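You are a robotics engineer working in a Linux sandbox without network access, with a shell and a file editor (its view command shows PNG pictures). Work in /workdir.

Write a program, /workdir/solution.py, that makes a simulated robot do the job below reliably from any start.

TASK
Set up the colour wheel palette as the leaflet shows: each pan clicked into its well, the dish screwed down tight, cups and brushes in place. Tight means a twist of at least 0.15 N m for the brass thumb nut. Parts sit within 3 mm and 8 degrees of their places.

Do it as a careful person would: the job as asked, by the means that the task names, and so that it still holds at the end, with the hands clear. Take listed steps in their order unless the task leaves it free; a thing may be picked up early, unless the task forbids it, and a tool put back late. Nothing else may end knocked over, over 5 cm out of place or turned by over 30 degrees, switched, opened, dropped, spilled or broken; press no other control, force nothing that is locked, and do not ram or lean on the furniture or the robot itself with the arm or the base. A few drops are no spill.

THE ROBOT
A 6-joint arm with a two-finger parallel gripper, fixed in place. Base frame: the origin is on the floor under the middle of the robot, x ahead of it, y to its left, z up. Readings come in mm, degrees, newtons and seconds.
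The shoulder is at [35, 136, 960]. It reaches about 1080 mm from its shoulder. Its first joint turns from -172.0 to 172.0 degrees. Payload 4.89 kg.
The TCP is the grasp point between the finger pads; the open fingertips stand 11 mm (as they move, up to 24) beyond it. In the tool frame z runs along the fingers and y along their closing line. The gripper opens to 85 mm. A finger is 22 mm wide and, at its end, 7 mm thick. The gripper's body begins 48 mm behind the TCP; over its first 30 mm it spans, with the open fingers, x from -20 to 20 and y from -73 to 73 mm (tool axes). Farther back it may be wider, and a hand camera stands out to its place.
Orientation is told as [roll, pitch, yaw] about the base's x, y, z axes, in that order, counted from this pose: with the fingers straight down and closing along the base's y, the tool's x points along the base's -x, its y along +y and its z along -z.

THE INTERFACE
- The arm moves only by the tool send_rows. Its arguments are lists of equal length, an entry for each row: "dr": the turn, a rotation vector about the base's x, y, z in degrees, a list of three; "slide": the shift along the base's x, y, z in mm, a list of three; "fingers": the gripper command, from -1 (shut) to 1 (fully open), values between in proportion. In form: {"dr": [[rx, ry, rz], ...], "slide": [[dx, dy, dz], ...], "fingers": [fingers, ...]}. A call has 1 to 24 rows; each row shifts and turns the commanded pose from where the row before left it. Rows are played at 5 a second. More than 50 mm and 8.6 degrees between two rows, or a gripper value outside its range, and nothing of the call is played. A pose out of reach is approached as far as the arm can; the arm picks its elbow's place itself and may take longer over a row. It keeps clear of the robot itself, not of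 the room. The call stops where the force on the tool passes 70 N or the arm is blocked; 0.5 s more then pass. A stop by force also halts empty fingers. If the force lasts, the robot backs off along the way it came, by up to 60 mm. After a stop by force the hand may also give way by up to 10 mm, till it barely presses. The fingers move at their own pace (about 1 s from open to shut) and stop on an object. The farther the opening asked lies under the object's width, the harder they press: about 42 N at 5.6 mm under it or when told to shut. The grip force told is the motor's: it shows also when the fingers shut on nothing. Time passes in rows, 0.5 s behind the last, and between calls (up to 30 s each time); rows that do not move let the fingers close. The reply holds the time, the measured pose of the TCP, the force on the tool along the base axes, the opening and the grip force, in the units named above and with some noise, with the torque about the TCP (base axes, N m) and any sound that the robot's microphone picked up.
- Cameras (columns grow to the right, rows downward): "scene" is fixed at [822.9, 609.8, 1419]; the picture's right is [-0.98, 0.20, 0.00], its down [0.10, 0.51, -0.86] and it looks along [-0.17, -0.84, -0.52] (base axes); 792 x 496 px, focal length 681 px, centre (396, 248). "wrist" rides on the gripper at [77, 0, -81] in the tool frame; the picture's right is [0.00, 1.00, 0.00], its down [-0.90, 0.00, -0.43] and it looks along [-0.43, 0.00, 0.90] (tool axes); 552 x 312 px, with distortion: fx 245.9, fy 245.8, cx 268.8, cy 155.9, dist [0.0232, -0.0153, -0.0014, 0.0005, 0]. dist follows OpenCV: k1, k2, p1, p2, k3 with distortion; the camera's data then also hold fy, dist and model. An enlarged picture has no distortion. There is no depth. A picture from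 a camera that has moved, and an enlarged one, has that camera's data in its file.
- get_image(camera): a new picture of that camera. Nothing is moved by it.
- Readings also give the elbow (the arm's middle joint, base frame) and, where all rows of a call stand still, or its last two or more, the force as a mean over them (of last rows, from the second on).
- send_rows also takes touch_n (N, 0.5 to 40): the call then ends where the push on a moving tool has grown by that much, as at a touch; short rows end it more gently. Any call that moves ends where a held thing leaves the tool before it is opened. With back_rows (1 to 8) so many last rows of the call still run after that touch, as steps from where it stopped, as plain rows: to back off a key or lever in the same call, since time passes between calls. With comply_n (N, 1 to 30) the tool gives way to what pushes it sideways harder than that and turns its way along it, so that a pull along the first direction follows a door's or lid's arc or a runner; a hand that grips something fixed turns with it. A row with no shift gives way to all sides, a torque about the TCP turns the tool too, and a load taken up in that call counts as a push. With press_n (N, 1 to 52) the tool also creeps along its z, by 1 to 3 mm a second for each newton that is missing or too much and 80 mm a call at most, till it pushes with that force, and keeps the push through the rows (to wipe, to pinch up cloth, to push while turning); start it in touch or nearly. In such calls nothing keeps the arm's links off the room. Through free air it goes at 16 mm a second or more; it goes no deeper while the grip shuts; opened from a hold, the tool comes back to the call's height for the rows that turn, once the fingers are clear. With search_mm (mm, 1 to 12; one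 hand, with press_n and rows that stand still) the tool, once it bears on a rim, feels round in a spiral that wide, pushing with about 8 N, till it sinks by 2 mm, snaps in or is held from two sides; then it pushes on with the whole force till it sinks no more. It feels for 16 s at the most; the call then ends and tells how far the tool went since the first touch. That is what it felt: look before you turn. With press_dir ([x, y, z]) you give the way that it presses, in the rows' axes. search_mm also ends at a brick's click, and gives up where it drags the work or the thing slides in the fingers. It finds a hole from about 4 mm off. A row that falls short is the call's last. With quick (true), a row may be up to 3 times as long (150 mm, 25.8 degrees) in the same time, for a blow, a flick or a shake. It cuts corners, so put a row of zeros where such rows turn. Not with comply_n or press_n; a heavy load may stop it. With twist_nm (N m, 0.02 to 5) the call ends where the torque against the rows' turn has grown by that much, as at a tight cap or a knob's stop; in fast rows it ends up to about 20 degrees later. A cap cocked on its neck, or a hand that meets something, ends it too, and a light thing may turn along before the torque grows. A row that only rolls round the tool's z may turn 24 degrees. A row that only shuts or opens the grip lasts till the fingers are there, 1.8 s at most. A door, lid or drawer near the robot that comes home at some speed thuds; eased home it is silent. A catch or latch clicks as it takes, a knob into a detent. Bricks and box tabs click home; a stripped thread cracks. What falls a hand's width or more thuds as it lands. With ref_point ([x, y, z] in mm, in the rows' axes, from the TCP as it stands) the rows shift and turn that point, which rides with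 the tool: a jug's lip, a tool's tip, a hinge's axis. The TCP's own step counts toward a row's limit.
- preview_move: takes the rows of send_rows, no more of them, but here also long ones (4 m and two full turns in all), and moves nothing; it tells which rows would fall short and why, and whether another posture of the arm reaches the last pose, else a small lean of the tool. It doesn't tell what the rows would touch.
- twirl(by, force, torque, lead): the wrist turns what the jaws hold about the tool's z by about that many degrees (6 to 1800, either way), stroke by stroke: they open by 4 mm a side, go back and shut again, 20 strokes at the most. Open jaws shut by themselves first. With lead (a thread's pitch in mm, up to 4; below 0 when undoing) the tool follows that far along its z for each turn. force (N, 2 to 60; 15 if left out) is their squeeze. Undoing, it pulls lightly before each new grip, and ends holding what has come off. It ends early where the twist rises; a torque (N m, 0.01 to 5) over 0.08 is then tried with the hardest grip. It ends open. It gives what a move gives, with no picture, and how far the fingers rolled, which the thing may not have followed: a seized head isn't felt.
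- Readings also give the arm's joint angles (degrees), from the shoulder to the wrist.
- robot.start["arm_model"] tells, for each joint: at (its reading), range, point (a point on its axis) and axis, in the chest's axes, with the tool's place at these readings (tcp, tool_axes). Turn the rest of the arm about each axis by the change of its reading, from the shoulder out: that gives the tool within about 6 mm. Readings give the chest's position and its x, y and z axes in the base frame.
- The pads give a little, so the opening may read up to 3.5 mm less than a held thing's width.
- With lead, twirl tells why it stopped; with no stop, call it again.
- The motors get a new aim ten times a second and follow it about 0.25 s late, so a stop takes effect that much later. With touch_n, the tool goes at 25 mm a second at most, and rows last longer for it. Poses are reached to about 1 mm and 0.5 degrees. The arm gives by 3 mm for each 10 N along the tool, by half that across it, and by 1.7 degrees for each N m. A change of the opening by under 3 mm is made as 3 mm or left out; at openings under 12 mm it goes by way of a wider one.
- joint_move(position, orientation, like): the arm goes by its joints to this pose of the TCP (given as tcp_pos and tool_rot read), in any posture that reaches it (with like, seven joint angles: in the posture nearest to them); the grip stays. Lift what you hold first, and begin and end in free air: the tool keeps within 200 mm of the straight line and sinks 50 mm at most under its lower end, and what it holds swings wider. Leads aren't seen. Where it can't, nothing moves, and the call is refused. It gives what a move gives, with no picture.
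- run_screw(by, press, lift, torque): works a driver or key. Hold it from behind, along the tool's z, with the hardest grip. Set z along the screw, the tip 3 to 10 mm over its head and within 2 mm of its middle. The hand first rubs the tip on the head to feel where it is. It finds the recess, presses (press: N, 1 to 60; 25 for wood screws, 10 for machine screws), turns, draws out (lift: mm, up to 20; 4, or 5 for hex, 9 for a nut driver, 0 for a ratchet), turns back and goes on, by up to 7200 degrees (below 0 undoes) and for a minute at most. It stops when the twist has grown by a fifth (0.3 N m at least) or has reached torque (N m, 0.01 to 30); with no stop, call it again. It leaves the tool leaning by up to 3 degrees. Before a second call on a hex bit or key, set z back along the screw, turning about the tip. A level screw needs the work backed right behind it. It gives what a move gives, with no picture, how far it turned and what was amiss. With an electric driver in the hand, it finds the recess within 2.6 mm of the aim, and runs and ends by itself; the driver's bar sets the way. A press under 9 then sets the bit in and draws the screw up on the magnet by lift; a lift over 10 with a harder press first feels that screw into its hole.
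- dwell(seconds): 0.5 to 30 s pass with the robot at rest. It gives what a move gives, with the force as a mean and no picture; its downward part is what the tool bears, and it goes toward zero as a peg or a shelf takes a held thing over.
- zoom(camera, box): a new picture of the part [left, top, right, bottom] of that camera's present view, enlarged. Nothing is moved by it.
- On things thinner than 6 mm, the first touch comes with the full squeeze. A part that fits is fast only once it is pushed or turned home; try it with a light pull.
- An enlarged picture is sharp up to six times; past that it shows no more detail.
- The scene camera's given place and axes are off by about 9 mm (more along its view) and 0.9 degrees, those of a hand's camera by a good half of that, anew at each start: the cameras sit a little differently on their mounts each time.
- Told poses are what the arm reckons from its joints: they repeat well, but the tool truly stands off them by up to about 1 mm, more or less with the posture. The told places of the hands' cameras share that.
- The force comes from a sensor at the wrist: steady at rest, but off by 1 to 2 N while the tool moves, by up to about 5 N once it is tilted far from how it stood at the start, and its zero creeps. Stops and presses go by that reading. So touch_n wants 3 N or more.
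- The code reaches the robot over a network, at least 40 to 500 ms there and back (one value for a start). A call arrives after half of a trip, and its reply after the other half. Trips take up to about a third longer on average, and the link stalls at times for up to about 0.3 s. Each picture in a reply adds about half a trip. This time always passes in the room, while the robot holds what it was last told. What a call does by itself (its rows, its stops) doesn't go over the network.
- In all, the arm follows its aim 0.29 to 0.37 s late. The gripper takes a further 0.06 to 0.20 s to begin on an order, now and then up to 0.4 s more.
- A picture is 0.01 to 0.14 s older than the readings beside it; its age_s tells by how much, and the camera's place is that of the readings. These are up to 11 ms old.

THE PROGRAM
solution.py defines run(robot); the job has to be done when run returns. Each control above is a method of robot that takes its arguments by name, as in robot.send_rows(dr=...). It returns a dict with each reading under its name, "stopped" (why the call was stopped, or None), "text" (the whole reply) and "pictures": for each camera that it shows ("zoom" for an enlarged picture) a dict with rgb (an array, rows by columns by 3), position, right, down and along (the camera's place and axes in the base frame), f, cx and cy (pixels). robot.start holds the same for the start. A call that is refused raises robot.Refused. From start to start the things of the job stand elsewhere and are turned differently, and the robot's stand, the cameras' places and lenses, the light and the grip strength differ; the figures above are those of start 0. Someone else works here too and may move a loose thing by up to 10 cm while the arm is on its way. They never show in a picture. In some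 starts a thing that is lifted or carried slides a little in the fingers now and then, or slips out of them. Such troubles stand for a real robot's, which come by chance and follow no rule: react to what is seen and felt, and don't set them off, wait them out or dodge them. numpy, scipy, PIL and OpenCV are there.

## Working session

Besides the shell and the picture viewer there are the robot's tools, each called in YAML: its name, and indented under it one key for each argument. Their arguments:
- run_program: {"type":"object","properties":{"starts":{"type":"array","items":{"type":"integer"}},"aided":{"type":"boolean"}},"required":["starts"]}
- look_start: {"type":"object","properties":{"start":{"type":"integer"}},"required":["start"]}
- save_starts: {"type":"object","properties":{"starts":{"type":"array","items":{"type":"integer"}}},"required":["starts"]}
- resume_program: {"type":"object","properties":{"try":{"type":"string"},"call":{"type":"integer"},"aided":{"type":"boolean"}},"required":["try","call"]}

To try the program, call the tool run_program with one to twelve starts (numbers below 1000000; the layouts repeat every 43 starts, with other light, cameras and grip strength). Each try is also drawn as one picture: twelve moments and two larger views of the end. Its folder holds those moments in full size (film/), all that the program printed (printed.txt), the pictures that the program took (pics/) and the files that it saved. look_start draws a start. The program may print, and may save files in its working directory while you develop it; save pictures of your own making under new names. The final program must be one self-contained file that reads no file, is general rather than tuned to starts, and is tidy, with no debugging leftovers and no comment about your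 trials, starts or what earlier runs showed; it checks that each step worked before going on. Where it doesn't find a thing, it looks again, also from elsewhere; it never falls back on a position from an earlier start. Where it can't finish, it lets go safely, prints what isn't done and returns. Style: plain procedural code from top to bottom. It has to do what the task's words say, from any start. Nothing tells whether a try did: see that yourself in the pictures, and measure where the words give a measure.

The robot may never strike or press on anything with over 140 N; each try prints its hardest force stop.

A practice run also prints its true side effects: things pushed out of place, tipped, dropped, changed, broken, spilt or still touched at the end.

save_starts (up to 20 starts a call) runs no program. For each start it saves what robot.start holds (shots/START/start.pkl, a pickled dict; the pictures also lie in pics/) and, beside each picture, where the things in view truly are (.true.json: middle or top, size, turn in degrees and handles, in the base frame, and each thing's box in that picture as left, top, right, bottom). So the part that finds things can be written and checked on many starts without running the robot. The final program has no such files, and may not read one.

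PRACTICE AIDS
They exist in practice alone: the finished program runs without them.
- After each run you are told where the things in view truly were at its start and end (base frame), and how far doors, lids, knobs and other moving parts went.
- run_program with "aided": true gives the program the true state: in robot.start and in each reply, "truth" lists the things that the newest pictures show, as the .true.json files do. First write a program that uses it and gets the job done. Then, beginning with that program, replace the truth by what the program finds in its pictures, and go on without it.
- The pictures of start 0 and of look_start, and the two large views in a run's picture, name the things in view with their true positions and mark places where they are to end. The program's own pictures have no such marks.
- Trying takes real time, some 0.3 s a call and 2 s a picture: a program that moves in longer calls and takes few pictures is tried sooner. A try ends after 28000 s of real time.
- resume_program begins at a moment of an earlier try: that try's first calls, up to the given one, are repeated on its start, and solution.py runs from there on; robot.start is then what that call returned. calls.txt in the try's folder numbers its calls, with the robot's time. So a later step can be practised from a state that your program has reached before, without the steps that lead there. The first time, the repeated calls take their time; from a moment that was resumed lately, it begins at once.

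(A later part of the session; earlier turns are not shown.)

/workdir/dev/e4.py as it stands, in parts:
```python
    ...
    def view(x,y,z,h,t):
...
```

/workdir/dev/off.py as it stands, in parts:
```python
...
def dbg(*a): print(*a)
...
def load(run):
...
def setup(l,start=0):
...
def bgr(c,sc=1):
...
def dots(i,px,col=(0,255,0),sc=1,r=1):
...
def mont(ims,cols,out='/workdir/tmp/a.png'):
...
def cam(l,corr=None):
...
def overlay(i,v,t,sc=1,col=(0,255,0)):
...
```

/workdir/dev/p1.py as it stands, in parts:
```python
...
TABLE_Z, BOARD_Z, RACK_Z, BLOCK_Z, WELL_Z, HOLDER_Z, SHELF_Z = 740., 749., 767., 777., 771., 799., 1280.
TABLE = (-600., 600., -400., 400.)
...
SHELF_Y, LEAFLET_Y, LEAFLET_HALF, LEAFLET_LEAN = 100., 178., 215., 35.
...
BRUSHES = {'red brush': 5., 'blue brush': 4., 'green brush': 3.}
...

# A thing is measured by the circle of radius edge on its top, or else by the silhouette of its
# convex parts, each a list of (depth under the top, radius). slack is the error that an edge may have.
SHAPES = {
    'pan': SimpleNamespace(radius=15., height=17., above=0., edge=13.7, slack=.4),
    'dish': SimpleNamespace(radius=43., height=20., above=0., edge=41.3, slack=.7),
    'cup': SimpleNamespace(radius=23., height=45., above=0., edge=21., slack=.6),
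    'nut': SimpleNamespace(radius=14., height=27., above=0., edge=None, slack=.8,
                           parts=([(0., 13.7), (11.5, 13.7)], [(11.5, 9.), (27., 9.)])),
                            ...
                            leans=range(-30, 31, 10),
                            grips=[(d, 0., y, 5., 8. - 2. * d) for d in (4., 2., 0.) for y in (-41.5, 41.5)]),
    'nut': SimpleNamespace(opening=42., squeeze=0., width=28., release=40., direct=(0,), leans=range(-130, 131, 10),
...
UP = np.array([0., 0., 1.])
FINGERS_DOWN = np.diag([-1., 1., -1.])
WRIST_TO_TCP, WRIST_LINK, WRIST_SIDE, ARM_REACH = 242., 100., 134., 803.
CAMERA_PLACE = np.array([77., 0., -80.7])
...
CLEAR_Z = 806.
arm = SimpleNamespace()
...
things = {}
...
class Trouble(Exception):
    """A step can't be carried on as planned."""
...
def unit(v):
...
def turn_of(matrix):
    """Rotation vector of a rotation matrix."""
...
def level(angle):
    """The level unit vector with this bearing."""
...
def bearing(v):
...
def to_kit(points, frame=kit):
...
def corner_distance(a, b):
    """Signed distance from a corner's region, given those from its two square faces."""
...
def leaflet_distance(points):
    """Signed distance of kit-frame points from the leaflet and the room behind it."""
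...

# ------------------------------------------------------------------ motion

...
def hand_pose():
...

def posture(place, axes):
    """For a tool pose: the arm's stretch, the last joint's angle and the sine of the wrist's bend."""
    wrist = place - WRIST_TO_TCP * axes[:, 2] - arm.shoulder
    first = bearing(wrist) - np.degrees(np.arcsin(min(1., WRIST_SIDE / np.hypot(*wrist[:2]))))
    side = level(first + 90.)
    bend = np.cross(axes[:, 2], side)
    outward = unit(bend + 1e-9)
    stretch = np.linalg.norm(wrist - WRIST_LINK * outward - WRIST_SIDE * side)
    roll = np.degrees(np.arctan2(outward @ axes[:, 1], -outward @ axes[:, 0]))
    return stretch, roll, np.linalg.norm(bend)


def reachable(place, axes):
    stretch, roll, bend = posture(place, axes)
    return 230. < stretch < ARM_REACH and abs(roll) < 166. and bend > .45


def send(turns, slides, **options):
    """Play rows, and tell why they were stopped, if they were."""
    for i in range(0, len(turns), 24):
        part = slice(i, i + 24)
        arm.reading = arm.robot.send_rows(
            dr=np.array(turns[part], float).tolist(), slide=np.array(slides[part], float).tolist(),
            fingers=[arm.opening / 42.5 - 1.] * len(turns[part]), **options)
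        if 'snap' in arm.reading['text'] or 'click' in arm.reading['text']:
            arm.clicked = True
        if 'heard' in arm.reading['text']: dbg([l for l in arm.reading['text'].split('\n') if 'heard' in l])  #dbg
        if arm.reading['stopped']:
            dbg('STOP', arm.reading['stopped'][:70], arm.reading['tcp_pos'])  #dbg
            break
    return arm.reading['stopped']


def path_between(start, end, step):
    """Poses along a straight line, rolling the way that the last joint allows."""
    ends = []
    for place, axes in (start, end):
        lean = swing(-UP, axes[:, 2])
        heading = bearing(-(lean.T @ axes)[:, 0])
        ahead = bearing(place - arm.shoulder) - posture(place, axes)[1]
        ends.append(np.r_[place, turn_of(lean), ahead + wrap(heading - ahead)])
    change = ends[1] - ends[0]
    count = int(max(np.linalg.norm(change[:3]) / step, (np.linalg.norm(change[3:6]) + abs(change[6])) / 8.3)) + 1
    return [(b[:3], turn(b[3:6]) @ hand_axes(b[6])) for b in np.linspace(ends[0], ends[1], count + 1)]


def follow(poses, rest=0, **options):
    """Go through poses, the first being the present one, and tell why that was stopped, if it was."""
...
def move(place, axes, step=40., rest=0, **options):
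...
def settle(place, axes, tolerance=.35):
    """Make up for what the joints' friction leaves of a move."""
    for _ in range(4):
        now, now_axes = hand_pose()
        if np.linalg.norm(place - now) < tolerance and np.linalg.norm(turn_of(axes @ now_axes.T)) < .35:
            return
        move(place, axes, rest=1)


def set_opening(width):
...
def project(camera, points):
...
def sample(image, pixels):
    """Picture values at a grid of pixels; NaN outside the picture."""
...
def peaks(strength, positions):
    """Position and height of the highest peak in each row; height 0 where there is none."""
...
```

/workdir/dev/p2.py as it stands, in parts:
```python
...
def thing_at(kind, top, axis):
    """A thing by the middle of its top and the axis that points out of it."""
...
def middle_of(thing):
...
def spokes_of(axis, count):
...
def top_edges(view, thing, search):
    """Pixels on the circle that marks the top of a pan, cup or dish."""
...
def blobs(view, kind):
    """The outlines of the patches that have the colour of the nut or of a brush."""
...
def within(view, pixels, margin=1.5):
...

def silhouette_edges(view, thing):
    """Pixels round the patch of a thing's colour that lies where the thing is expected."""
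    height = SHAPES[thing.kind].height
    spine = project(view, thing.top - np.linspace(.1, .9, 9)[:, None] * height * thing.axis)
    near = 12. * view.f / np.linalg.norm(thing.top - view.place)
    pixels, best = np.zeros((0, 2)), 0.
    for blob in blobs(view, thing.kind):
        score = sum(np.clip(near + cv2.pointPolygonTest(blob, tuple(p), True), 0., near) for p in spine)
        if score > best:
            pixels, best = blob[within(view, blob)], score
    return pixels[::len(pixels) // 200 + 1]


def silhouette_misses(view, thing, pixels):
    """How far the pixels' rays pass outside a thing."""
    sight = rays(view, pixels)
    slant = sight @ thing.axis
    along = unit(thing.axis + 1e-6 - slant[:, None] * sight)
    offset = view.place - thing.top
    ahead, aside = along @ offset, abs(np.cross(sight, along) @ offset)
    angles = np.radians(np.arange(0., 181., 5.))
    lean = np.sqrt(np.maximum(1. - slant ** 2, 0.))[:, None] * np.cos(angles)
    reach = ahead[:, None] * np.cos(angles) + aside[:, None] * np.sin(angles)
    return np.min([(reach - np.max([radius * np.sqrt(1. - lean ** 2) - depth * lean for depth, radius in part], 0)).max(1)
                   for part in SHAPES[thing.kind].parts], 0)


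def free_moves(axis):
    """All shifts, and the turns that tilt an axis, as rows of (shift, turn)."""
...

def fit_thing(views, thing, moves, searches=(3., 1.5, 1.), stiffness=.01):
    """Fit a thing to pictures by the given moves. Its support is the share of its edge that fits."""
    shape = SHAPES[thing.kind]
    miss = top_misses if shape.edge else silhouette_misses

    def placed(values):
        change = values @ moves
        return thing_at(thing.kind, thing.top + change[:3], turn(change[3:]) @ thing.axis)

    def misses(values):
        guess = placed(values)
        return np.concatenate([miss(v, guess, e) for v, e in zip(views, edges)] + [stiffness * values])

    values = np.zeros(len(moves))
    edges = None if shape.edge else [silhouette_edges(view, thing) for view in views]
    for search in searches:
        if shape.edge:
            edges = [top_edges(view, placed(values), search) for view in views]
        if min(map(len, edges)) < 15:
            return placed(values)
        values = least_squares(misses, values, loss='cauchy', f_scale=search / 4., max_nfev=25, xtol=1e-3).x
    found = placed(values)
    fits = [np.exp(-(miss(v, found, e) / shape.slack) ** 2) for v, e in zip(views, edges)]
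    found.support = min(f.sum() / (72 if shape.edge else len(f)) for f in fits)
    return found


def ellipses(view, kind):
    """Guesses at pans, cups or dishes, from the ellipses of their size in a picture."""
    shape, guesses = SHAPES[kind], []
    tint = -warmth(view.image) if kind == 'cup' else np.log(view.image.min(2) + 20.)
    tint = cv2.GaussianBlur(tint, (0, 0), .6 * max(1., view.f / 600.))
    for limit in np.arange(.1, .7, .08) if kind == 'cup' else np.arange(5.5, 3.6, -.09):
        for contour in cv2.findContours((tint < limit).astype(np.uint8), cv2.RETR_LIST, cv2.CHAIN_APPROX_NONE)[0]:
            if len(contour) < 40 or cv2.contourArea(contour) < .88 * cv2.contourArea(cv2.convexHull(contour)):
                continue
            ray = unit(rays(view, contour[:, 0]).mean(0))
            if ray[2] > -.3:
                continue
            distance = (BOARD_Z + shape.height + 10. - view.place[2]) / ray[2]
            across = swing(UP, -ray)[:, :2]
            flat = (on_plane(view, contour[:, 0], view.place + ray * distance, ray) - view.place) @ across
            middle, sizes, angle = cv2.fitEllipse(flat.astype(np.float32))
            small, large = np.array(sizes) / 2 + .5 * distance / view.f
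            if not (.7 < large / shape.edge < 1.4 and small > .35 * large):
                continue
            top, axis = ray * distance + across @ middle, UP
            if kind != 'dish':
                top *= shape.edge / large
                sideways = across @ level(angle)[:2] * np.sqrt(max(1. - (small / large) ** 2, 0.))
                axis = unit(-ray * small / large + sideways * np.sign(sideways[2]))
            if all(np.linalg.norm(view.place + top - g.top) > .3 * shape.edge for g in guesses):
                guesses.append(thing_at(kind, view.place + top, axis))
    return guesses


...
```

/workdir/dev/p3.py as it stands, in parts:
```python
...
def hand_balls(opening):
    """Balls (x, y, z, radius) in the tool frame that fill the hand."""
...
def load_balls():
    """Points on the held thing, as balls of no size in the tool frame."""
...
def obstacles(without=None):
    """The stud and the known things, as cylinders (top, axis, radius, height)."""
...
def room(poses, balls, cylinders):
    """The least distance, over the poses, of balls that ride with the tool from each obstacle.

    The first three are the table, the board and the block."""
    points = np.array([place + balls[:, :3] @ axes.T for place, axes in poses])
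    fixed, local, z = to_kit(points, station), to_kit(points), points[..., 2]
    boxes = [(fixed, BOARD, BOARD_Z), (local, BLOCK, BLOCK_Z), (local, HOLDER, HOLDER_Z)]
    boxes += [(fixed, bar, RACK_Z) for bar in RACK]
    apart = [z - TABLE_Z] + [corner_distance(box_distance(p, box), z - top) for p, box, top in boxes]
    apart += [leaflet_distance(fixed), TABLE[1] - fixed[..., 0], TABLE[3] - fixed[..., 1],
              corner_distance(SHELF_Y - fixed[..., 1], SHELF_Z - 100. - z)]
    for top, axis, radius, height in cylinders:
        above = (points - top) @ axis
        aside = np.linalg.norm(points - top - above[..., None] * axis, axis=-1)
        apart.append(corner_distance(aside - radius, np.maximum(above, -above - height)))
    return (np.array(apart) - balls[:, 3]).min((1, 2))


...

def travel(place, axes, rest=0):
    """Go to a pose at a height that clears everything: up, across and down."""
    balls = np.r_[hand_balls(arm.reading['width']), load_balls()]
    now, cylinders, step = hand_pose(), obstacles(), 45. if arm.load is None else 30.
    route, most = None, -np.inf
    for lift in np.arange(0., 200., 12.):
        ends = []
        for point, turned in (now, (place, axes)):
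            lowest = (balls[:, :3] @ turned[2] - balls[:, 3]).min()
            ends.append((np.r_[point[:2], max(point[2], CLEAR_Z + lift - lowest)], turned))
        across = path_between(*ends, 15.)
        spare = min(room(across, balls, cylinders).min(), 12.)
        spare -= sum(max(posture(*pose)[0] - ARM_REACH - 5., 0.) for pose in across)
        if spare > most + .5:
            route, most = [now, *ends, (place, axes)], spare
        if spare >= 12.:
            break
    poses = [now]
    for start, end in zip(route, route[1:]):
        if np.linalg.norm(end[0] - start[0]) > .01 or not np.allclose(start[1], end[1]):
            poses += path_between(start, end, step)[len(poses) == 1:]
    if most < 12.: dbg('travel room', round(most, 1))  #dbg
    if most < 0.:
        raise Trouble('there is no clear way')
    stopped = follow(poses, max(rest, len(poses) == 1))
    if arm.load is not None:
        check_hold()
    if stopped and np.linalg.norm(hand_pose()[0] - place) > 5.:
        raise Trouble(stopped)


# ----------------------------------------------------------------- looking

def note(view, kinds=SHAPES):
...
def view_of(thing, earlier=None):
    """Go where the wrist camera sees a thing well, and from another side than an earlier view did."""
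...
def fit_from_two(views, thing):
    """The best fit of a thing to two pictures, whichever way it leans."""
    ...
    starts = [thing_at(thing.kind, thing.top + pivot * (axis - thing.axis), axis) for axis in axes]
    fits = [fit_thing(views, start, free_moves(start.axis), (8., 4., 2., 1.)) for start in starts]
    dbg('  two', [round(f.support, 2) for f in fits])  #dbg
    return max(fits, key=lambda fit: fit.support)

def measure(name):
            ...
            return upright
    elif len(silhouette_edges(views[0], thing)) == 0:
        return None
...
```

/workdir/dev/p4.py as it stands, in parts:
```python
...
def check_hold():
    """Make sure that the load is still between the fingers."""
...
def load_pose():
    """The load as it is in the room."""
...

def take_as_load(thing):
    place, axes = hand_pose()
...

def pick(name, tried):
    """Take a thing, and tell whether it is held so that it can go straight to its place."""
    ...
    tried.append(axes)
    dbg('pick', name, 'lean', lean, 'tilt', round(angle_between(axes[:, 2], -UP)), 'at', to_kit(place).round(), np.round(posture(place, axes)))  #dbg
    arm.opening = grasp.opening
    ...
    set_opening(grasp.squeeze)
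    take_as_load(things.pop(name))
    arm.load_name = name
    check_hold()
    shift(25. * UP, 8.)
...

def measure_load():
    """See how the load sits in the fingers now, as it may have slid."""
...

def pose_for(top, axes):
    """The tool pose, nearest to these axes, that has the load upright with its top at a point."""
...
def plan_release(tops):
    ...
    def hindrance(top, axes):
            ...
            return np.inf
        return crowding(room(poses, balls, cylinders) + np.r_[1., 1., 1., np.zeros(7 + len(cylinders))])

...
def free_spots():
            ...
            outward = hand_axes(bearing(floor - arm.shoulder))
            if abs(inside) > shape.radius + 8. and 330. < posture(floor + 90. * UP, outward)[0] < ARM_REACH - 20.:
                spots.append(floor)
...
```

View /workdir/tmp/a.png

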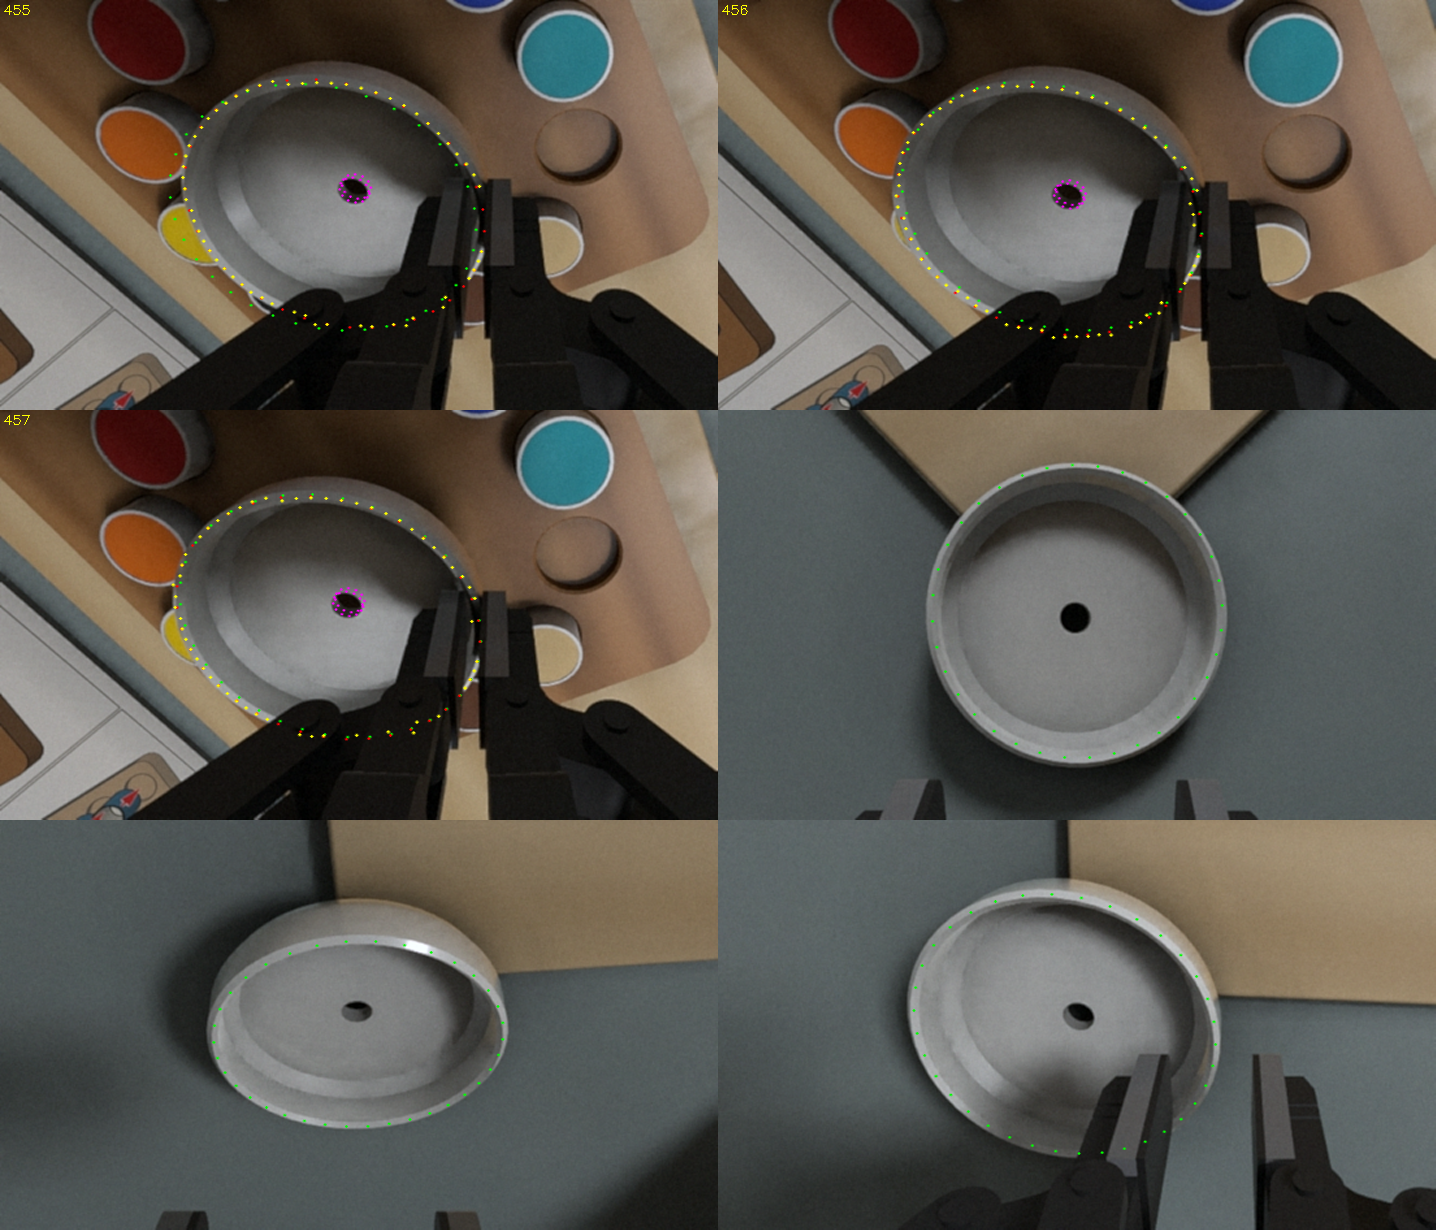

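```bash
cd /workdir && awk '$2>2878 && $2<2890' runs/012_start7/calls.txt; python3 - <<'EOF'
exec(open('dev/off.py').read())
L=load('012_start7')
l=L[450]; setup(l); vars(station).update(l['station']); arm.shoulder=l['shoulder']; arm.offset=l['offset']; things.update(l['things']); arm.load=None
print(l['r'], to_kit(things['dish'].top), arm.shoulder)
def travel(p,a,rest=0):
    print('target',p,to_kit(p),a[:,2],posture(p,a))
    wrist=p-242*a[:,2]-arm.shoulder
    first = bearing(wrist) - np.degrees(np.arcsin(min(1., WRIST_SIDE / np.hypot(*wrist[:2]))))
    side=level(first+90); out=unit(np.cross(a[:,2],side))
    print('wrist',to_kit(wrist+arm.shoulder),'w2',to_kit(wrist-100*out+arm.shoulder),'w1',to_kit(wrist-100*out-134*side+arm.shoulder))
view_of(things['dish'])
s=pickle.load(open('shots/7/start.pkl','rb')); print(s['arm_model']); print(s['elbow'],s['tcp_pos'])
EOF
```

```text
2408 2879.6 s send_rows
2409 2879.6 s zoom
2410 2880.0 s zoom
2411 2883.1 s send_rows
2412 2884.3 s send_rows
2413 2885.6 s send_rows
2414 2885.7 s zoom
2415 2885.9 s zoom
2416 2889.4 s send_rows
2417 2889.5 s zoom
{'t': 2879.6, 'tcp_pos': [690.9, 255.5, 848.7], 'tool_rot': [0.1, 29.7, -64.4], 'width': 39.5} [362.802 158.923 768.505] [ 60.    0.1 959.9]
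target [ 807.309 -175.613  861.053] [416.015 212.501 861.053] [-0.357  0.35  -0.866] (np.float64(791.5438916016956), np.float64(15.922294608895303), np.float64(0.9876880299232089))
wrist [ 500.679  298.947 1070.631] w2 [ 462.007  220.254 1118.713] w1 [ 582.27   161.153 1118.713]
{'at': [-17.9, -7.19, 0.0, 115.34, 108.19, 90.01, -17.95], 'range': [[-170.0, 170.0], [-95.0, 112.0], [0.0, 0.0], [2.0, 164.0], [-66.0, 273.0], [-170.0, 170.0], [-175.0, 175.0]], 'point': [[60.0, 0.0, 0.0], [102.4, 131.3, 0.0], [102.4, 131.3, 0.0], [11.5, 23.0, 421.7], [366.0, -91.5, 299.6], [405.0, 29.4, 299.6], [500.3, -1.4, 199.6]], 'axis': [[0.0, 0.0, 1.0], [0.3074, 0.9516, 0.0], [0.0, 0.0, 0.0], [0.3074, 0.9516, 0.0], [-0.3074, -0.9516, 0.0], [-0.9516, 0.3074, -0.0007], [0.0006, -0.0004, -1.0]], 'slides': [False, False, False, False, False, False, False], 'tcp': [500.4, -1.5, 57.6], 'tool_axes': [[-1.0, -0.0008, -0.0006], [-0.0008, 1.0, -0.0004], [0.0006, -0.0004, -1.0]]}
[11.9, 23.1, 1382.0] [500.5, -1.2, 1017.5]
```

View /workdir/runs/012_start7/film.png

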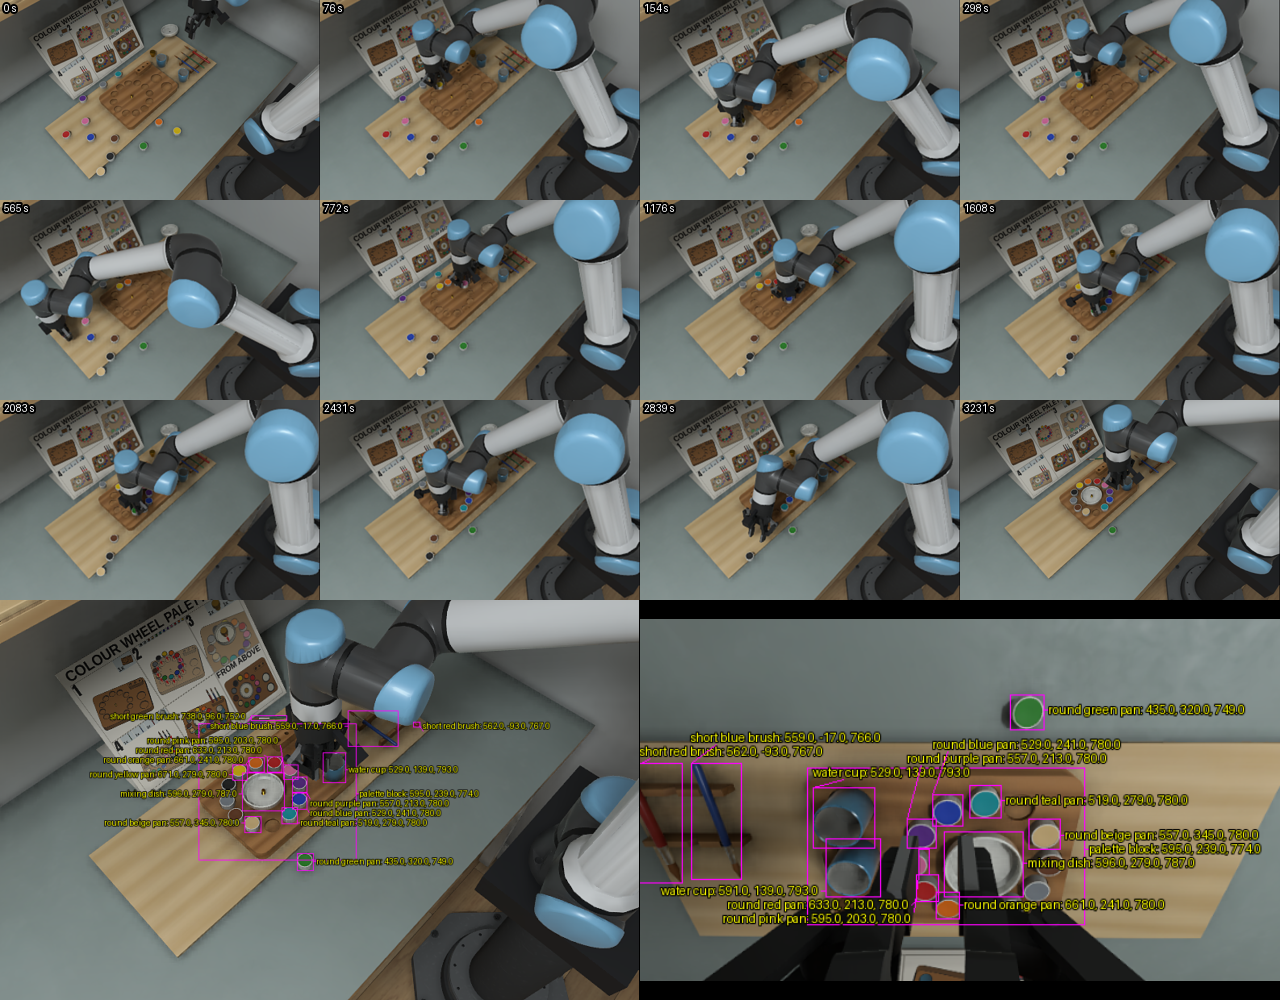

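```bash
cd /workdir && cp -r dev dev_c2 && python3 - <<'EOF'
import re
p=open('dev/p1.py').read()
p=p.replace("""# A thing is measured by the circle of radius edge on its top, or else by the silhouette of its
# convex parts, each a list of (depth under the top, radius). slack is the error that an edge may have.""",
"""# Weights of red, green and blue whose sum is positive for these things and negative for all round them.
HUES = {'nut': (0., 1., -2.05), 'red brush': (1., -1.85, 0.), 'blue brush': (0., -1.45, 1.),
        'green brush': (-1.25, 1., 0.)}

# A thing is measured by the circle of radius edge on its top, or else by the silhouette of its
# convex parts, each a list of (depth under the top, radius). slack is the error that an edge may have.""")
open('dev/p1.py','w').write(p)
p=open('dev/p2.py').read()
p=p.replace('''def silhouette_edges(view, thing):
    """Pixels round''','''def patch_edges(view, thing):
    """Pixels round''')
p=p.replace('''def silhouette_misses(''','''def silhouette_edges(view, thing, search):
    """Pixels where the hue of a nut or brush ends, near its expected silhouette."""
    spokes, scale = spokes_of(thing.axis, 48), view.f / np.linalg.norm(middle_of(thing) - view.place)
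    hulls = [cv2.convexHull(project(view, np.concatenate([thing.top - depth * thing.axis + radius * spokes
                                                          for depth, radius in part])).astype(np.float32))[:, 0]
             for part in SHAPES[thing.kind].parts]
    offsets = np.arange(-search - 2., search + 2.01, .125) * scale
    hue, pixels = view.image @ np.float32(HUES[thing.kind]), []
    for hull in hulls:
        sides = np.roll(hull, -1, 0) - hull
        ends = np.cumsum(np.linalg.norm(sides, axis=1))
        along = np.arange(0., ends[-1], ends[-1] / 160.)
        at = np.searchsorted(ends, along)
        tangents = unit(sides[at])
        points = hull[at] + sides[at] - (ends[at] - along)[:, None] * tangents
        normals = tangents[:, ::-1] * [1., -1.]
        strip = np.mean([sample(hue, (points + step * scale * tangents)[:, None] + normals[:, None] * offsets[:, None])
                         for step in (-.5, 0., .5)], 0)
        strip = gaussian_filter1d(strip, 2., axis=1)
        inside, outside = strip[:, 6:-26], strip[:, 26:-6]
        at, height = peaks(-np.gradient(strip, axis=1)[:, 16:-16] * (inside > 0.) * (outside < .3 * inside), offsets[16:-16])
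        bare = [all(cv2.pointPolygonTest(other, tuple(point), False) < 0 for other in hulls if other is not hull)
                for point in points]
        pixels.append((points + at[:, None] * normals)[(height > .25) & bare])
    return np.concatenate(pixels)


def silhouette_misses(''')
old=p[p.index("    values = np.zeros(len(moves))\n"):p.index("def ellipses")]
new='''    values = np.zeros(len(moves))
    for search in searches:
        guess = placed(values)
        edges = [top_edges(view, guess, search) if shape.edge else
                 silhouette_edges(view, guess, search) if search < 4. else patch_edges(view, guess) for view in views]
        if min(map(len, edges)) < 15:
            return guess
        values = least_squares(misses, values, loss='cauchy', f_scale=search / 4., max_nfev=25, xtol=1e-3).x
    found = placed(values)
    fits = [np.exp(-(miss(v, found, e) / shape.slack) ** 2) for v, e in zip(views, edges)]
    found.support = min(f.sum() for f in fits) / (72 if shape.edge else 160)
    return found


'''
p=p.replace(old,new)
open('dev/p2.py','w').write(p)
p=open('dev/p3.py').read()
p=p.replace("len(silhouette_edges(views[0], thing)) == 0","len(patch_edges(views[0], thing)) == 0")
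open('dev/p3.py','w').write(p)
EOF
cat > tmp/b1.py <<'EOF'
exec(open('dev/off.py').read())
L=load('012_start7')
ims=[]
for name,(a,b) in (('red brush',(473,474)),('red brush',(486,487)),('blue brush',(497,498)),('blue brush',(505,506)),('green brush',(516,517)),('green brush',(533,534))):
    l=L[a]; setup(l); vars(station).update(l['station'])
    vs=[cam(L[a]),cam(L[b])]
    t=fit_from_two(vs,l['things'][name])
    print(name,to_kit(t.top),t.axis,t.support)
    for v in vs:
        e=silhouette_edges(v,t,1.); m=silhouette_misses(v,t,e); print('   ',len(e),np.median(m).round(2),m.std().round(2))
        i=bgr(v,1.3); dots(i,e,(0,255,255),1.3,.7); overlay(i,v,t,1.3); 
        c=project(v,middle_of(t))*1.3; x,y=int(c[0]),int(c[1]); i=cv2.copyMakeBorder(i,300,300,300,300,0)[y+300-160:y+300+160,x+300-170:x+300+170]; ims.append(i)
mont(ims,4)
EOF
python3 tmp/b1.py
```

```text
  two [np.float64(0.64)]
red brush [333.074 -10.743 766.463] [ 1.     0.    -0.004] 0.6447411688953366
    150 -0.3 0.26
    147 -0.1 0.27
  two [np.float64(0.68)]
red brush [332.839 -11.126 767.083] [1.    0.007 0.012] 0.6814252081776645
    153 -0.3 0.21
    160 -0.16 0.25
  two [np.float64(0.79)]
blue brush [257.21  -10.63  765.256] [1.    0.001 0.003] 0.7945398817670183
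    155 -0.22 0.2
    160 -0.13 0.19
  two [np.float64(0.65)]
blue brush [257.092 -10.528 764.831] [ 1.     0.002 -0.006] 0.6517048529864082
    151 -0.21 0.17
    125 -0.18 0.19
  two [np.float64(0.81)]
green brush [295.547 -10.789 763.799] [ 1.    -0.006 -0.006] 0.8093532951478088
    160 -0.19 0.18
    160 -0.15 0.21
  two [np.float64(0.77)]
green brush [122.042 162.03  751.386] [ 0.653  0.73  -0.2  ] 0.7670330183236752
    158 -0.19 0.19
    160 -0.26 0.13
```

View /workdir/tmp/a.png

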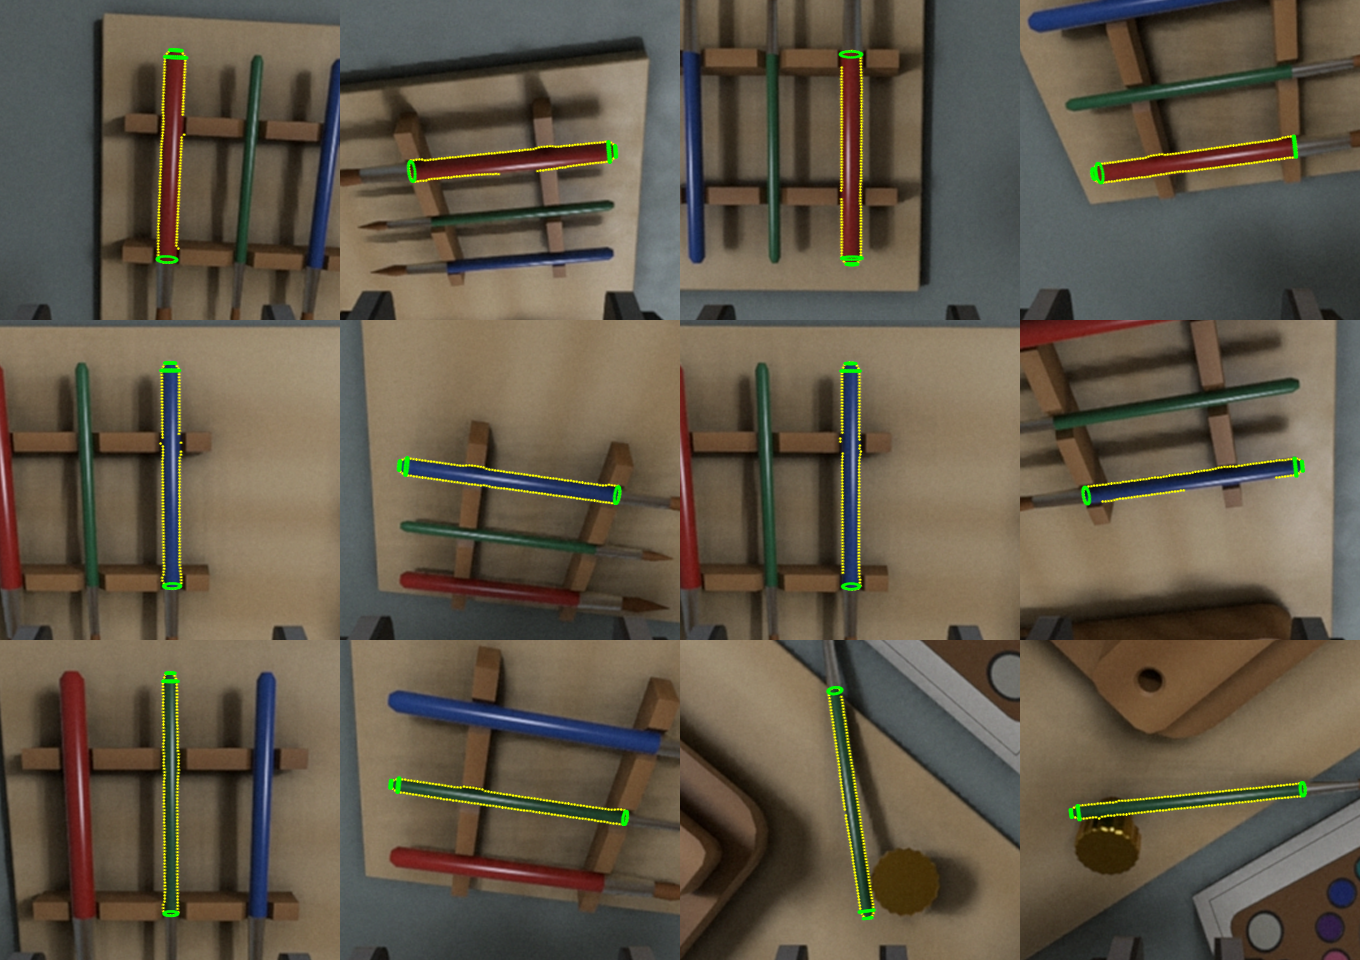

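```bash
cd /workdir && python3 - <<'EOF'
def sub(f,a,b,n=1):
    p=open(f).read(); assert p.count(a)>=1,(f,a); open(f,'w').write(p.replace(a,b))
def cut(f,a,b,new):
    p=open(f).read(); i=p.index(a); j=p.index(b,i) if b else len(p); open(f,'w').write(p[:i]+new+p[j:])
f='dev/p1.py'
sub(f,"WRIST_TO_TCP, WRIST_LINK, WRIST_SIDE, ARM_REACH = 242., 100., 134., 803.","WRIST_TO_TCP, WRIST_LINK, WRIST_SIDE, ARM_LINK, ARM_REACH, ARM_RADIUS = 242., 100., 134., 409., 803., 70.")
sub(f,"for y in (-41.5, 41.5)]","for y in (-40., 40.)]")
cut(f,"def posture(","def send(",'''def posture(place, axes):
    """The arm at a tool pose: its stretch, its last joint's angle, the sine of its wrist's bend, and its room."""
    wrist = place - WRIST_TO_TCP * axes[:, 2] - arm.shoulder
    first = bearing(wrist) - np.degrees(np.arcsin(min(1., WRIST_SIDE / np.hypot(*wrist[:2]))))
    side = level(first + 90.)
    bend = np.cross(axes[:, 2], side)
    outward = unit(bend + 1e-9)
    forearm = wrist - WRIST_LINK * outward - WRIST_SIDE * side
    stretch = np.linalg.norm(forearm)
    elbow = forearm / 2 + np.cross(forearm, side) * np.sqrt(max((ARM_LINK / stretch) ** 2 - .25, 0.))
    joints = np.r_[[wrist, forearm + WRIST_SIDE * side], np.linspace(forearm, elbow, 5)]
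    return SimpleNamespace(
        stretch=stretch, roll=np.degrees(np.arctan2(outward @ axes[:, 1], -outward @ axes[:, 0])),
        bend=np.linalg.norm(bend), room=wall_distance(to_kit(arm.shoulder + joints, station)).min() - ARM_RADIUS)


def reachable(place, axes):
    held = posture(place, axes)
    return 230. < held.stretch < ARM_REACH and abs(held.roll) < 166. and held.bend > .45 and held.room > 0.


''')
sub(f,"posture(place, axes)[1]","posture(place, axes).roll")
sub(f,'''# ------------------------------------------------------------------ motion''','''def wall_distance(points):
    """Distance of kit-frame points from the two walls and from the shelf with its brackets."""
    x, y, z = np.moveaxis(points, -1, 0)
    shelf = corner_distance(SHELF_Y - y, SHELF_Z - z - .6 * np.maximum(y - SHELF_Y - 50., 0.))
    return np.minimum(np.minimum(TABLE[1] - x, TABLE[3] - y), shelf)


# ------------------------------------------------------------------ motion''')
sub(f,'''            return
        move(place, axes, rest=1)
''','''            return
        dbg('    settle', (place - now).round(1), turn_of(axes @ now_axes.T).round(1))  #dbg
        move(place, axes, rest=1)
''')
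f='dev/p2.py'
cut(f,"def patch_edges(","def silhouette_edges",'''def patch_edges(view, thing, search):
    """Pixels round the patch of a thing's colour that lies where the thing is expected."""
    height = SHAPES[thing.kind].height
    spine = project(view, thing.top - np.linspace(.1, .9, 9)[:, None] * height * thing.axis)
    near = (search + 6.) * view.f / np.linalg.norm(thing.top - view.place)
    pixels, best = np.zeros((0, 2)), 0.
    for blob in blobs(view, thing.kind):
        score = sum(np.clip(near + cv2.pointPolygonTest(blob, tuple(p), True), 0., near) for p in spine)
        if score > best:
            pixels, best = blob[within(view, blob)], score
    return pixels[::len(pixels) // 160 + 1]


''')
sub(f,'''def fit_thing(views, thing, moves, searches=(3., 1.5, 1.), stiffness=.01):
    """Fit a thing to pictures by the given moves. Its support is the share of its edge that fits."""
    shape = SHAPES[thing.kind]
    miss = top_misses if shape.edge else silhouette_misses
''','''def fit_thing(views, thing, moves, searches=(3., 1.5, 1.), outline=silhouette_edges):
    """Fit a thing to pictures by the given moves. Its support is the share of its edge that fits."""
    shape = SHAPES[thing.kind]
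    find, miss = (top_edges, top_misses) if shape.edge else (outline, silhouette_misses)
''')
sub(f,"[stiffness * values]","[.01 * values]")
sub(f,'''        edges = [top_edges(view, guess, search) if shape.edge else
                 silhouette_edges(view, guess, search) if search < 4. else patch_edges(view, guess) for view in views]
''','''        edges = [find(view, guess, search) for view in views]
''')
f='dev/p3.py'
sub(f,'''    apart += [leaflet_distance(fixed), TABLE[1] - fixed[..., 0], TABLE[3] - fixed[..., 1],
              corner_distance(SHELF_Y - fixed[..., 1], SHELF_Z - 100. - z)]
''','''    apart += [leaflet_distance(fixed), wall_distance(fixed)]
''')
cut(f,"def travel(","# ----------------------------------------------------------------- looking",'''def travel(place, axes, rest=0):
    """Go to a pose at a height that clears everything: up, across and down."""
    balls = np.r_[hand_balls(arm.reading['width']), load_balls()]
    now, cylinders, step = hand_pose(), obstacles(), 45. if arm.load is None else 30.
    route, most = None, -np.inf
    for lift in np.arange(0., 200., 14.):
        ends = []
        for point, turned in (now, (place, axes)):
            lowest = (balls[:, :3] @ turned[2] - balls[:, 3]).min()
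            ends.append((np.r_[point[:2], max(point[2], CLEAR_Z + lift - lowest)], turned))
        across = path_between(*ends, 15.)
        postures = [posture(*pose) for pose in across]
        spare = min(room(across, balls, cylinders).min(), min(p.room for p in postures) + 20., 10.)
        spare -= max(max(p.stretch for p in postures) - ARM_REACH - 5., 0.)
        if spare > most + .5:
            route, most = [now, *ends, (place, axes)], spare
        if spare >= 10.:
            break
    if most < 10.: dbg('travel room', round(most, 1))  #dbg
    if most < 0.:
        raise Trouble('there is no clear way')
    poses = [now]
    for start, end in zip(route, route[1:]):
        if np.linalg.norm(end[0] - start[0]) > .01 or not np.allclose(start[1], end[1]):
            poses += path_between(start, end, step)[1:]
    stopped = follow(poses, max(rest, len(poses) == 1))
    if arm.load is not None:
        check_hold()
    if stopped and np.linalg.norm(hand_pose()[0] - place) > 5.:
        raise Trouble(stopped)


''')
sub(f,'''    fits = [fit_thing(views, start, free_moves(start.axis), (8., 4., 2., 1.)) for start in starts]
''','''    rough = [fit_thing(views, start, free_moves(start.axis), (8., 4.), patch_edges) for start in starts]
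    fits = [fit_thing(views, start, free_moves(start.axis), (2., 1.)) for start in rough]
''')
sub(f,"len(patch_edges(views[0], thing)) == 0","len(patch_edges(views[0], thing, 8.)) == 0")
f='dev/p4.py'
cut(f,"def take_as_load(","def pick(",'''def take_as_load(name):
    """Note how a thing sits between the shut fingers, which have centred it."""
    thing, (place, axes) = things.pop(name), hand_pose()
    top, axis = (thing.top - place) @ axes, thing.axis @ axes
    top[1] = np.sign(top[1]) * (SHAPES['dish'].radius - arm.reading['width'] / 2) if name == 'dish' else 0.
    arm.load, arm.load_name = thing_at(thing.kind, top, unit(axis * [1., 0., 1.])), name


''')
sub(f,'''    take_as_load(things.pop(name))
    arm.load_name = name
''','''    take_as_load(name)
''')
sub(f,"np.round(posture(place, axes)))","'stretch', round(posture(place, axes).stretch), 'roll', round(posture(place, axes).roll))")
sub(f,"posture(floor + 90. * UP, outward)[0]","posture(floor + 90. * UP, outward).stretch")
cut(f,"def measure_load(","def pose_for(",'''def brush_slide(view, brush, closing):
    """How far a held brush has slid between the pads, by where its handle begins and ends in a picture."""
    shape, steps = SHAPES[brush.kind], np.arange(-14., 14.01, .125)
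    hue = view.image @ np.float32(HUES[brush.kind])
    facing = unit(np.cross(np.cross(brush.axis, view.place - brush.top), brush.axis))
    ways, offsets = [closing], [0.]
    for end, outward in ((brush.top + shape.radius * facing, brush.axis),
                         (brush.top - shape.height * brush.axis - .5 * shape.radius * facing, -brush.axis)):
        way = unit(np.cross(closing, end - view.place))
        way *= np.sign(way @ outward)
        points = end + steps[:, None] * way + np.linspace(-.3, .3, 5)[:, None, None] * shape.radius * closing
        profile = gaussian_filter1d(sample(hue, project(view, points)).mean(0), 4.)
        at, height = peaks(-np.gradient(profile)[None, 12:] * (profile[:-12] > 0.), steps[12:])
        dbg('    end', at.round(1), height.round(2))  #dbg
        if height[0] < .1:
            raise Trouble('it sits badly in the fingers')
        ways.append(way)
        offsets.append(at[0])
    return np.linalg.solve(ways, offsets)


def measure_load():
    """See whether the load has slid in the fingers, and note how far."""
    check_hold()
    load, axes = load_pose(), hand_pose()[1]
    view = close_up(load)
    if load.kind in BRUSHES:
        slide = brush_slide(view, load, axes[:, 1])
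    else:
        fits = [fit_thing([view], thing_at(load.kind, load.top - drop * UP, load.axis), np.eye(6)[2:3], (2., 1.))
                for drop in (0., 3.5, 7., -3.5)]
        found = max(fits, key=lambda fit: fit.support)
        dbg('    fits', [(round((f.top - load.top)[2], 1), round(f.support, 2)) for f in fits])  #dbg
        if found.support < .25:
            raise Trouble('it sits badly in the fingers')
        slide = found.top - load.top
    dbg('  slide', slide.round(1))  #dbg
    if np.linalg.norm(slide) > 1.5:
        arm.load.top += slide @ axes


''')
sub(f,"np.zeros(7 + len(cylinders))","np.zeros(5 + len(cylinders))")
open('tmp/b3.py','w').write('''
exec(open('dev/off.py').read())
L=load('012_start7')
for k in map(int,open('tmp/idx').read().split()):
    l=L[k]; setup(l); arm.offset=l['offset']; arm.load=l['load']; v=cam(l)
    if arm.load.kind=='dish': arm.load.top[1]=np.sign(arm.load.top[1])*(43-l['r']['width']/2)
    close_up=lambda t: v
    print(k,end=' ')
    try: measure_load()
    except Trouble as e: print(e)
''')
EOF
python3 tmp/b3.py | sed 's/np.float64//g' | paste - - | cut -c1-150
```

```text
59     fits [((-0.4), (0.49)), ((-0.5), (0.55)), ((-5.6), (0.17)), ((0.7), (0.39))]	  slide [ 0.   0.  -0.5]
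70     fits [((-3.4), (0.87)), ((-3.4), (0.87)), ((-3.4), (0.87)), ((3.8), (0.29))]	  slide [ 0.   0.  -3.4]
78     fits [((-0.1), (0.6)), ((-0.1), (0.62)), ((-6.5), (0.19)), ((3.0), (0.23))]	  slide [ 0.   0.  -0.1]
89     fits [((-0.1), (0.85)), ((-0.1), (0.85)), ((-8.1), (0.27)), ((2.8), (0.2))]	  slide [ 0.   0.  -0.1]
100     fits [((0.1), (0.67)), ((0.1), (0.69)), ((-5.4), (0.16)), ((0.1), (0.67))]	  slide [0.  0.  0.1]
110     fits [((0.2), (0.58)), ((-0.9), (0.46)), ((-5.4), (0.24)), ((4.4), (0.24))]	  slide [0.  0.  0.2]
120     fits [((-1.6), (0.25)), ((-4.6), (0.37)), ((-4.7), (0.38)), ((3.0), (0.22))]	  slide [ 0.   0.  -4.7]
126     fits [((0.2), (0.89)), ((0.2), (0.92)), ((-6.5), (0.13)), ((0.2), (0.89))]	  slide [0.  0.  0.2]
132     fits [((-0.8), (0.53)), ((-0.8), (0.53)), ((-5.4), (0.24)), ((4.0), (0.35))]	  slide [ 0.   0.  -0.8]
143     fits [((-0.0), (0.82)), ((-0.0), (0.82)), ((-6.0), (0.12)), ((2.8), (0.22))]	  slide [ 0.  0. -0.]
154     fits [((-0.6), (0.81)), ((-0.6), (0.81)), ((-7.6), (0.15)), ((4.1), (0.3))]	  slide [ 0.   0.  -0.6]
165     fits [((-0.4), (0.97)), ((-0.4), (0.97)), ((-6.6), (0.14)), ((2.8), (0.16))]	  slide [ 0.   0.  -0.4]
176     fits [((-0.5), (0.63)), ((-0.5), (0.64)), ((-6.3), (0.21)), ((3.3), (0.29))]	  slide [ 0.   0.  -0.5]
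187     fits [((-0.8), (0.92)), ((-0.8), (0.92)), ((-7.1), (0.2)), ((2.3), (0.22))]	  slide [ 0.   0.  -0.8]
198     fits [((0.2), (0.91)), ((0.3), (0.91)), ((-6.4), (0.17)), ((0.2), (0.91))]	  slide [0.  0.  0.2]
207     fits [((-3.9), (0.93)), ((-3.9), (0.93)), ((-3.9), (0.93)), ((4.7), (0.22))]	  slide [ 0.   0.  -3.9]
218     fits [((0.3), (0.74)), ((0.3), (0.74)), ((-6.7), (0.15)), ((0.3), (0.74))]	  slide [0.  0.  0.3]
229     fits [((-0.0), (0.95)), ((-0.0), (0.95)), ((-5.2), (0.24)), ((-0.0), (0.95))]	  slide [ 0.  0. -0.]
237     fits [((-0.2), (0.95)), ((-0.2), (0.95)), ((-8.1), (0.23)), ((-0.2), (0.95))]	  slide [ 0.   0.  -0.2]
247     fits [((0.0), (0.9)), ((0.0), (0.9)), ((-6.8), (0.17)), ((0.0), (0.9))]	  slide [0. 0. 0.]
255     fits [((-1.4), (0.47)), ((-1.4), (0.46)), ((-6.8), (0.19)), ((1.8), (0.28))]	  slide [ 0.   0.  -1.4]
264     fits [((-0.2), (0.52)), ((-0.2), (0.52)), ((-7.5), (0.17)), ((2.5), (0.29))]	  slide [ 0.   0.  -0.2]
275     fits [((-0.0), (0.84)), ((-0.0), (0.84)), ((-8.4), (0.25)), ((3.8), (0.22))]	  slide [ 0.  0. -0.]
286     fits [((-0.7), (0.71)), ((-0.7), (0.71)), ((-6.7), (0.2)), ((2.4), (0.15))]	  slide [ 0.   0.  -0.7]
297     fits [((-0.5), (0.81)), ((-0.5), (0.8)), ((-8.0), (0.2)), ((2.6), (0.17))]	  slide [ 0.   0.  -0.5]
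308     fits [((0.4), (0.82)), ((0.3), (0.54)), ((-7.9), (0.19)), ((0.4), (0.82))]	  slide [0.  0.  0.4]
319     fits [((0.2), (0.86)), ((0.2), (0.86)), ((-6.6), (0.16)), ((0.2), (0.86))]	  slide [0.  0.  0.2]
330     fits [((-0.4), (0.93)), ((-0.4), (0.93)), ((-7.6), (0.17)), ((-0.4), (0.93))]	  slide [ 0.   0.  -0.4]
349     fits [((0.4), (0.7)), ((0.2), (0.67)), ((-5.9), (0.13)), ((0.4), (0.7))]	  slide [0.  0.  0.4]
360     fits [((-0.6), (0.54)), ((-0.6), (0.55)), ((-6.6), (0.14)), ((4.0), (0.23))]	  slide [ 0.   0.  -0.6]
371     fits [((0.7), (0.72)), ((0.7), (0.73)), ((-4.6), (0.06)), ((0.7), (0.72))]	  slide [0.  0.  0.7]
382     fits [((-0.4), (0.66)), ((-0.4), (0.66)), ((-6.6), (0.14)), ((2.8), (0.19))]	  slide [ 0.   0.  -0.4]
393     fits [((-0.6), (0.88)), ((-0.6), (0.89)), ((-6.6), (0.22)), ((2.3), (0.15))]	  slide [ 0.   0.  -0.6]
402     fits [((-0.8), (0.54)), ((-0.8), (0.56)), ((-7.4), 0.0), ((1.2), (0.45))]	  slide [ 0.   0.  -0.8]
413     fits [((-0.4), (0.83)), ((-0.4), (0.83)), ((-6.5), (0.11)), ((3.5), (0.25))]	  slide [ 0.   0.  -0.4]
420     fits [((0.2), (0.54)), ((-0.2), (0.36)), ((-6.0), (0.19)), ((0.4), (0.52))]	  slide [0.  0.  0.2]
428     fits [((0.3), (0.48)), ((0.1), (0.39)), ((-7.1), (0.11)), ((0.3), (0.48))]	  slide [0.  0.  0.3]
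439     fits [((-0.0), (0.89)), ((-0.0), (0.89)), ((-8.3), (0.08)), ((-0.0), (0.89))]	  slide [ 0.  0. -0.]
447     fits [((0.8), (0.75)), ((0.4), (0.35)), ((-7.1), (0.19)), ((0.8), (0.75))]	  slide [0.  0.  0.8]
455     fits [((-1.3), (0.32)), ((-3.6), (0.49)), ((-6.8), (0.25)), ((4.3), (0.24))]	  slide [ 0.   0.  -3.6]
463     fits [((0.1), (0.77)), ((-0.7), (0.3)), ((-6.5), (0.35)), ((4.3), (0.24))]	  slide [0.  0.  0.1]
469     fits [((-0.7), (0.83)), ((-0.7), (0.83)), ((-7.2), (0.29)), ((3.4), (0.28))]	  slide [ 0.   0.  -0.7]
519     end [0.8] [1.69]	    end [1.1] [2.89]
  slide [-2.3 -0.8 -0.5]	
```

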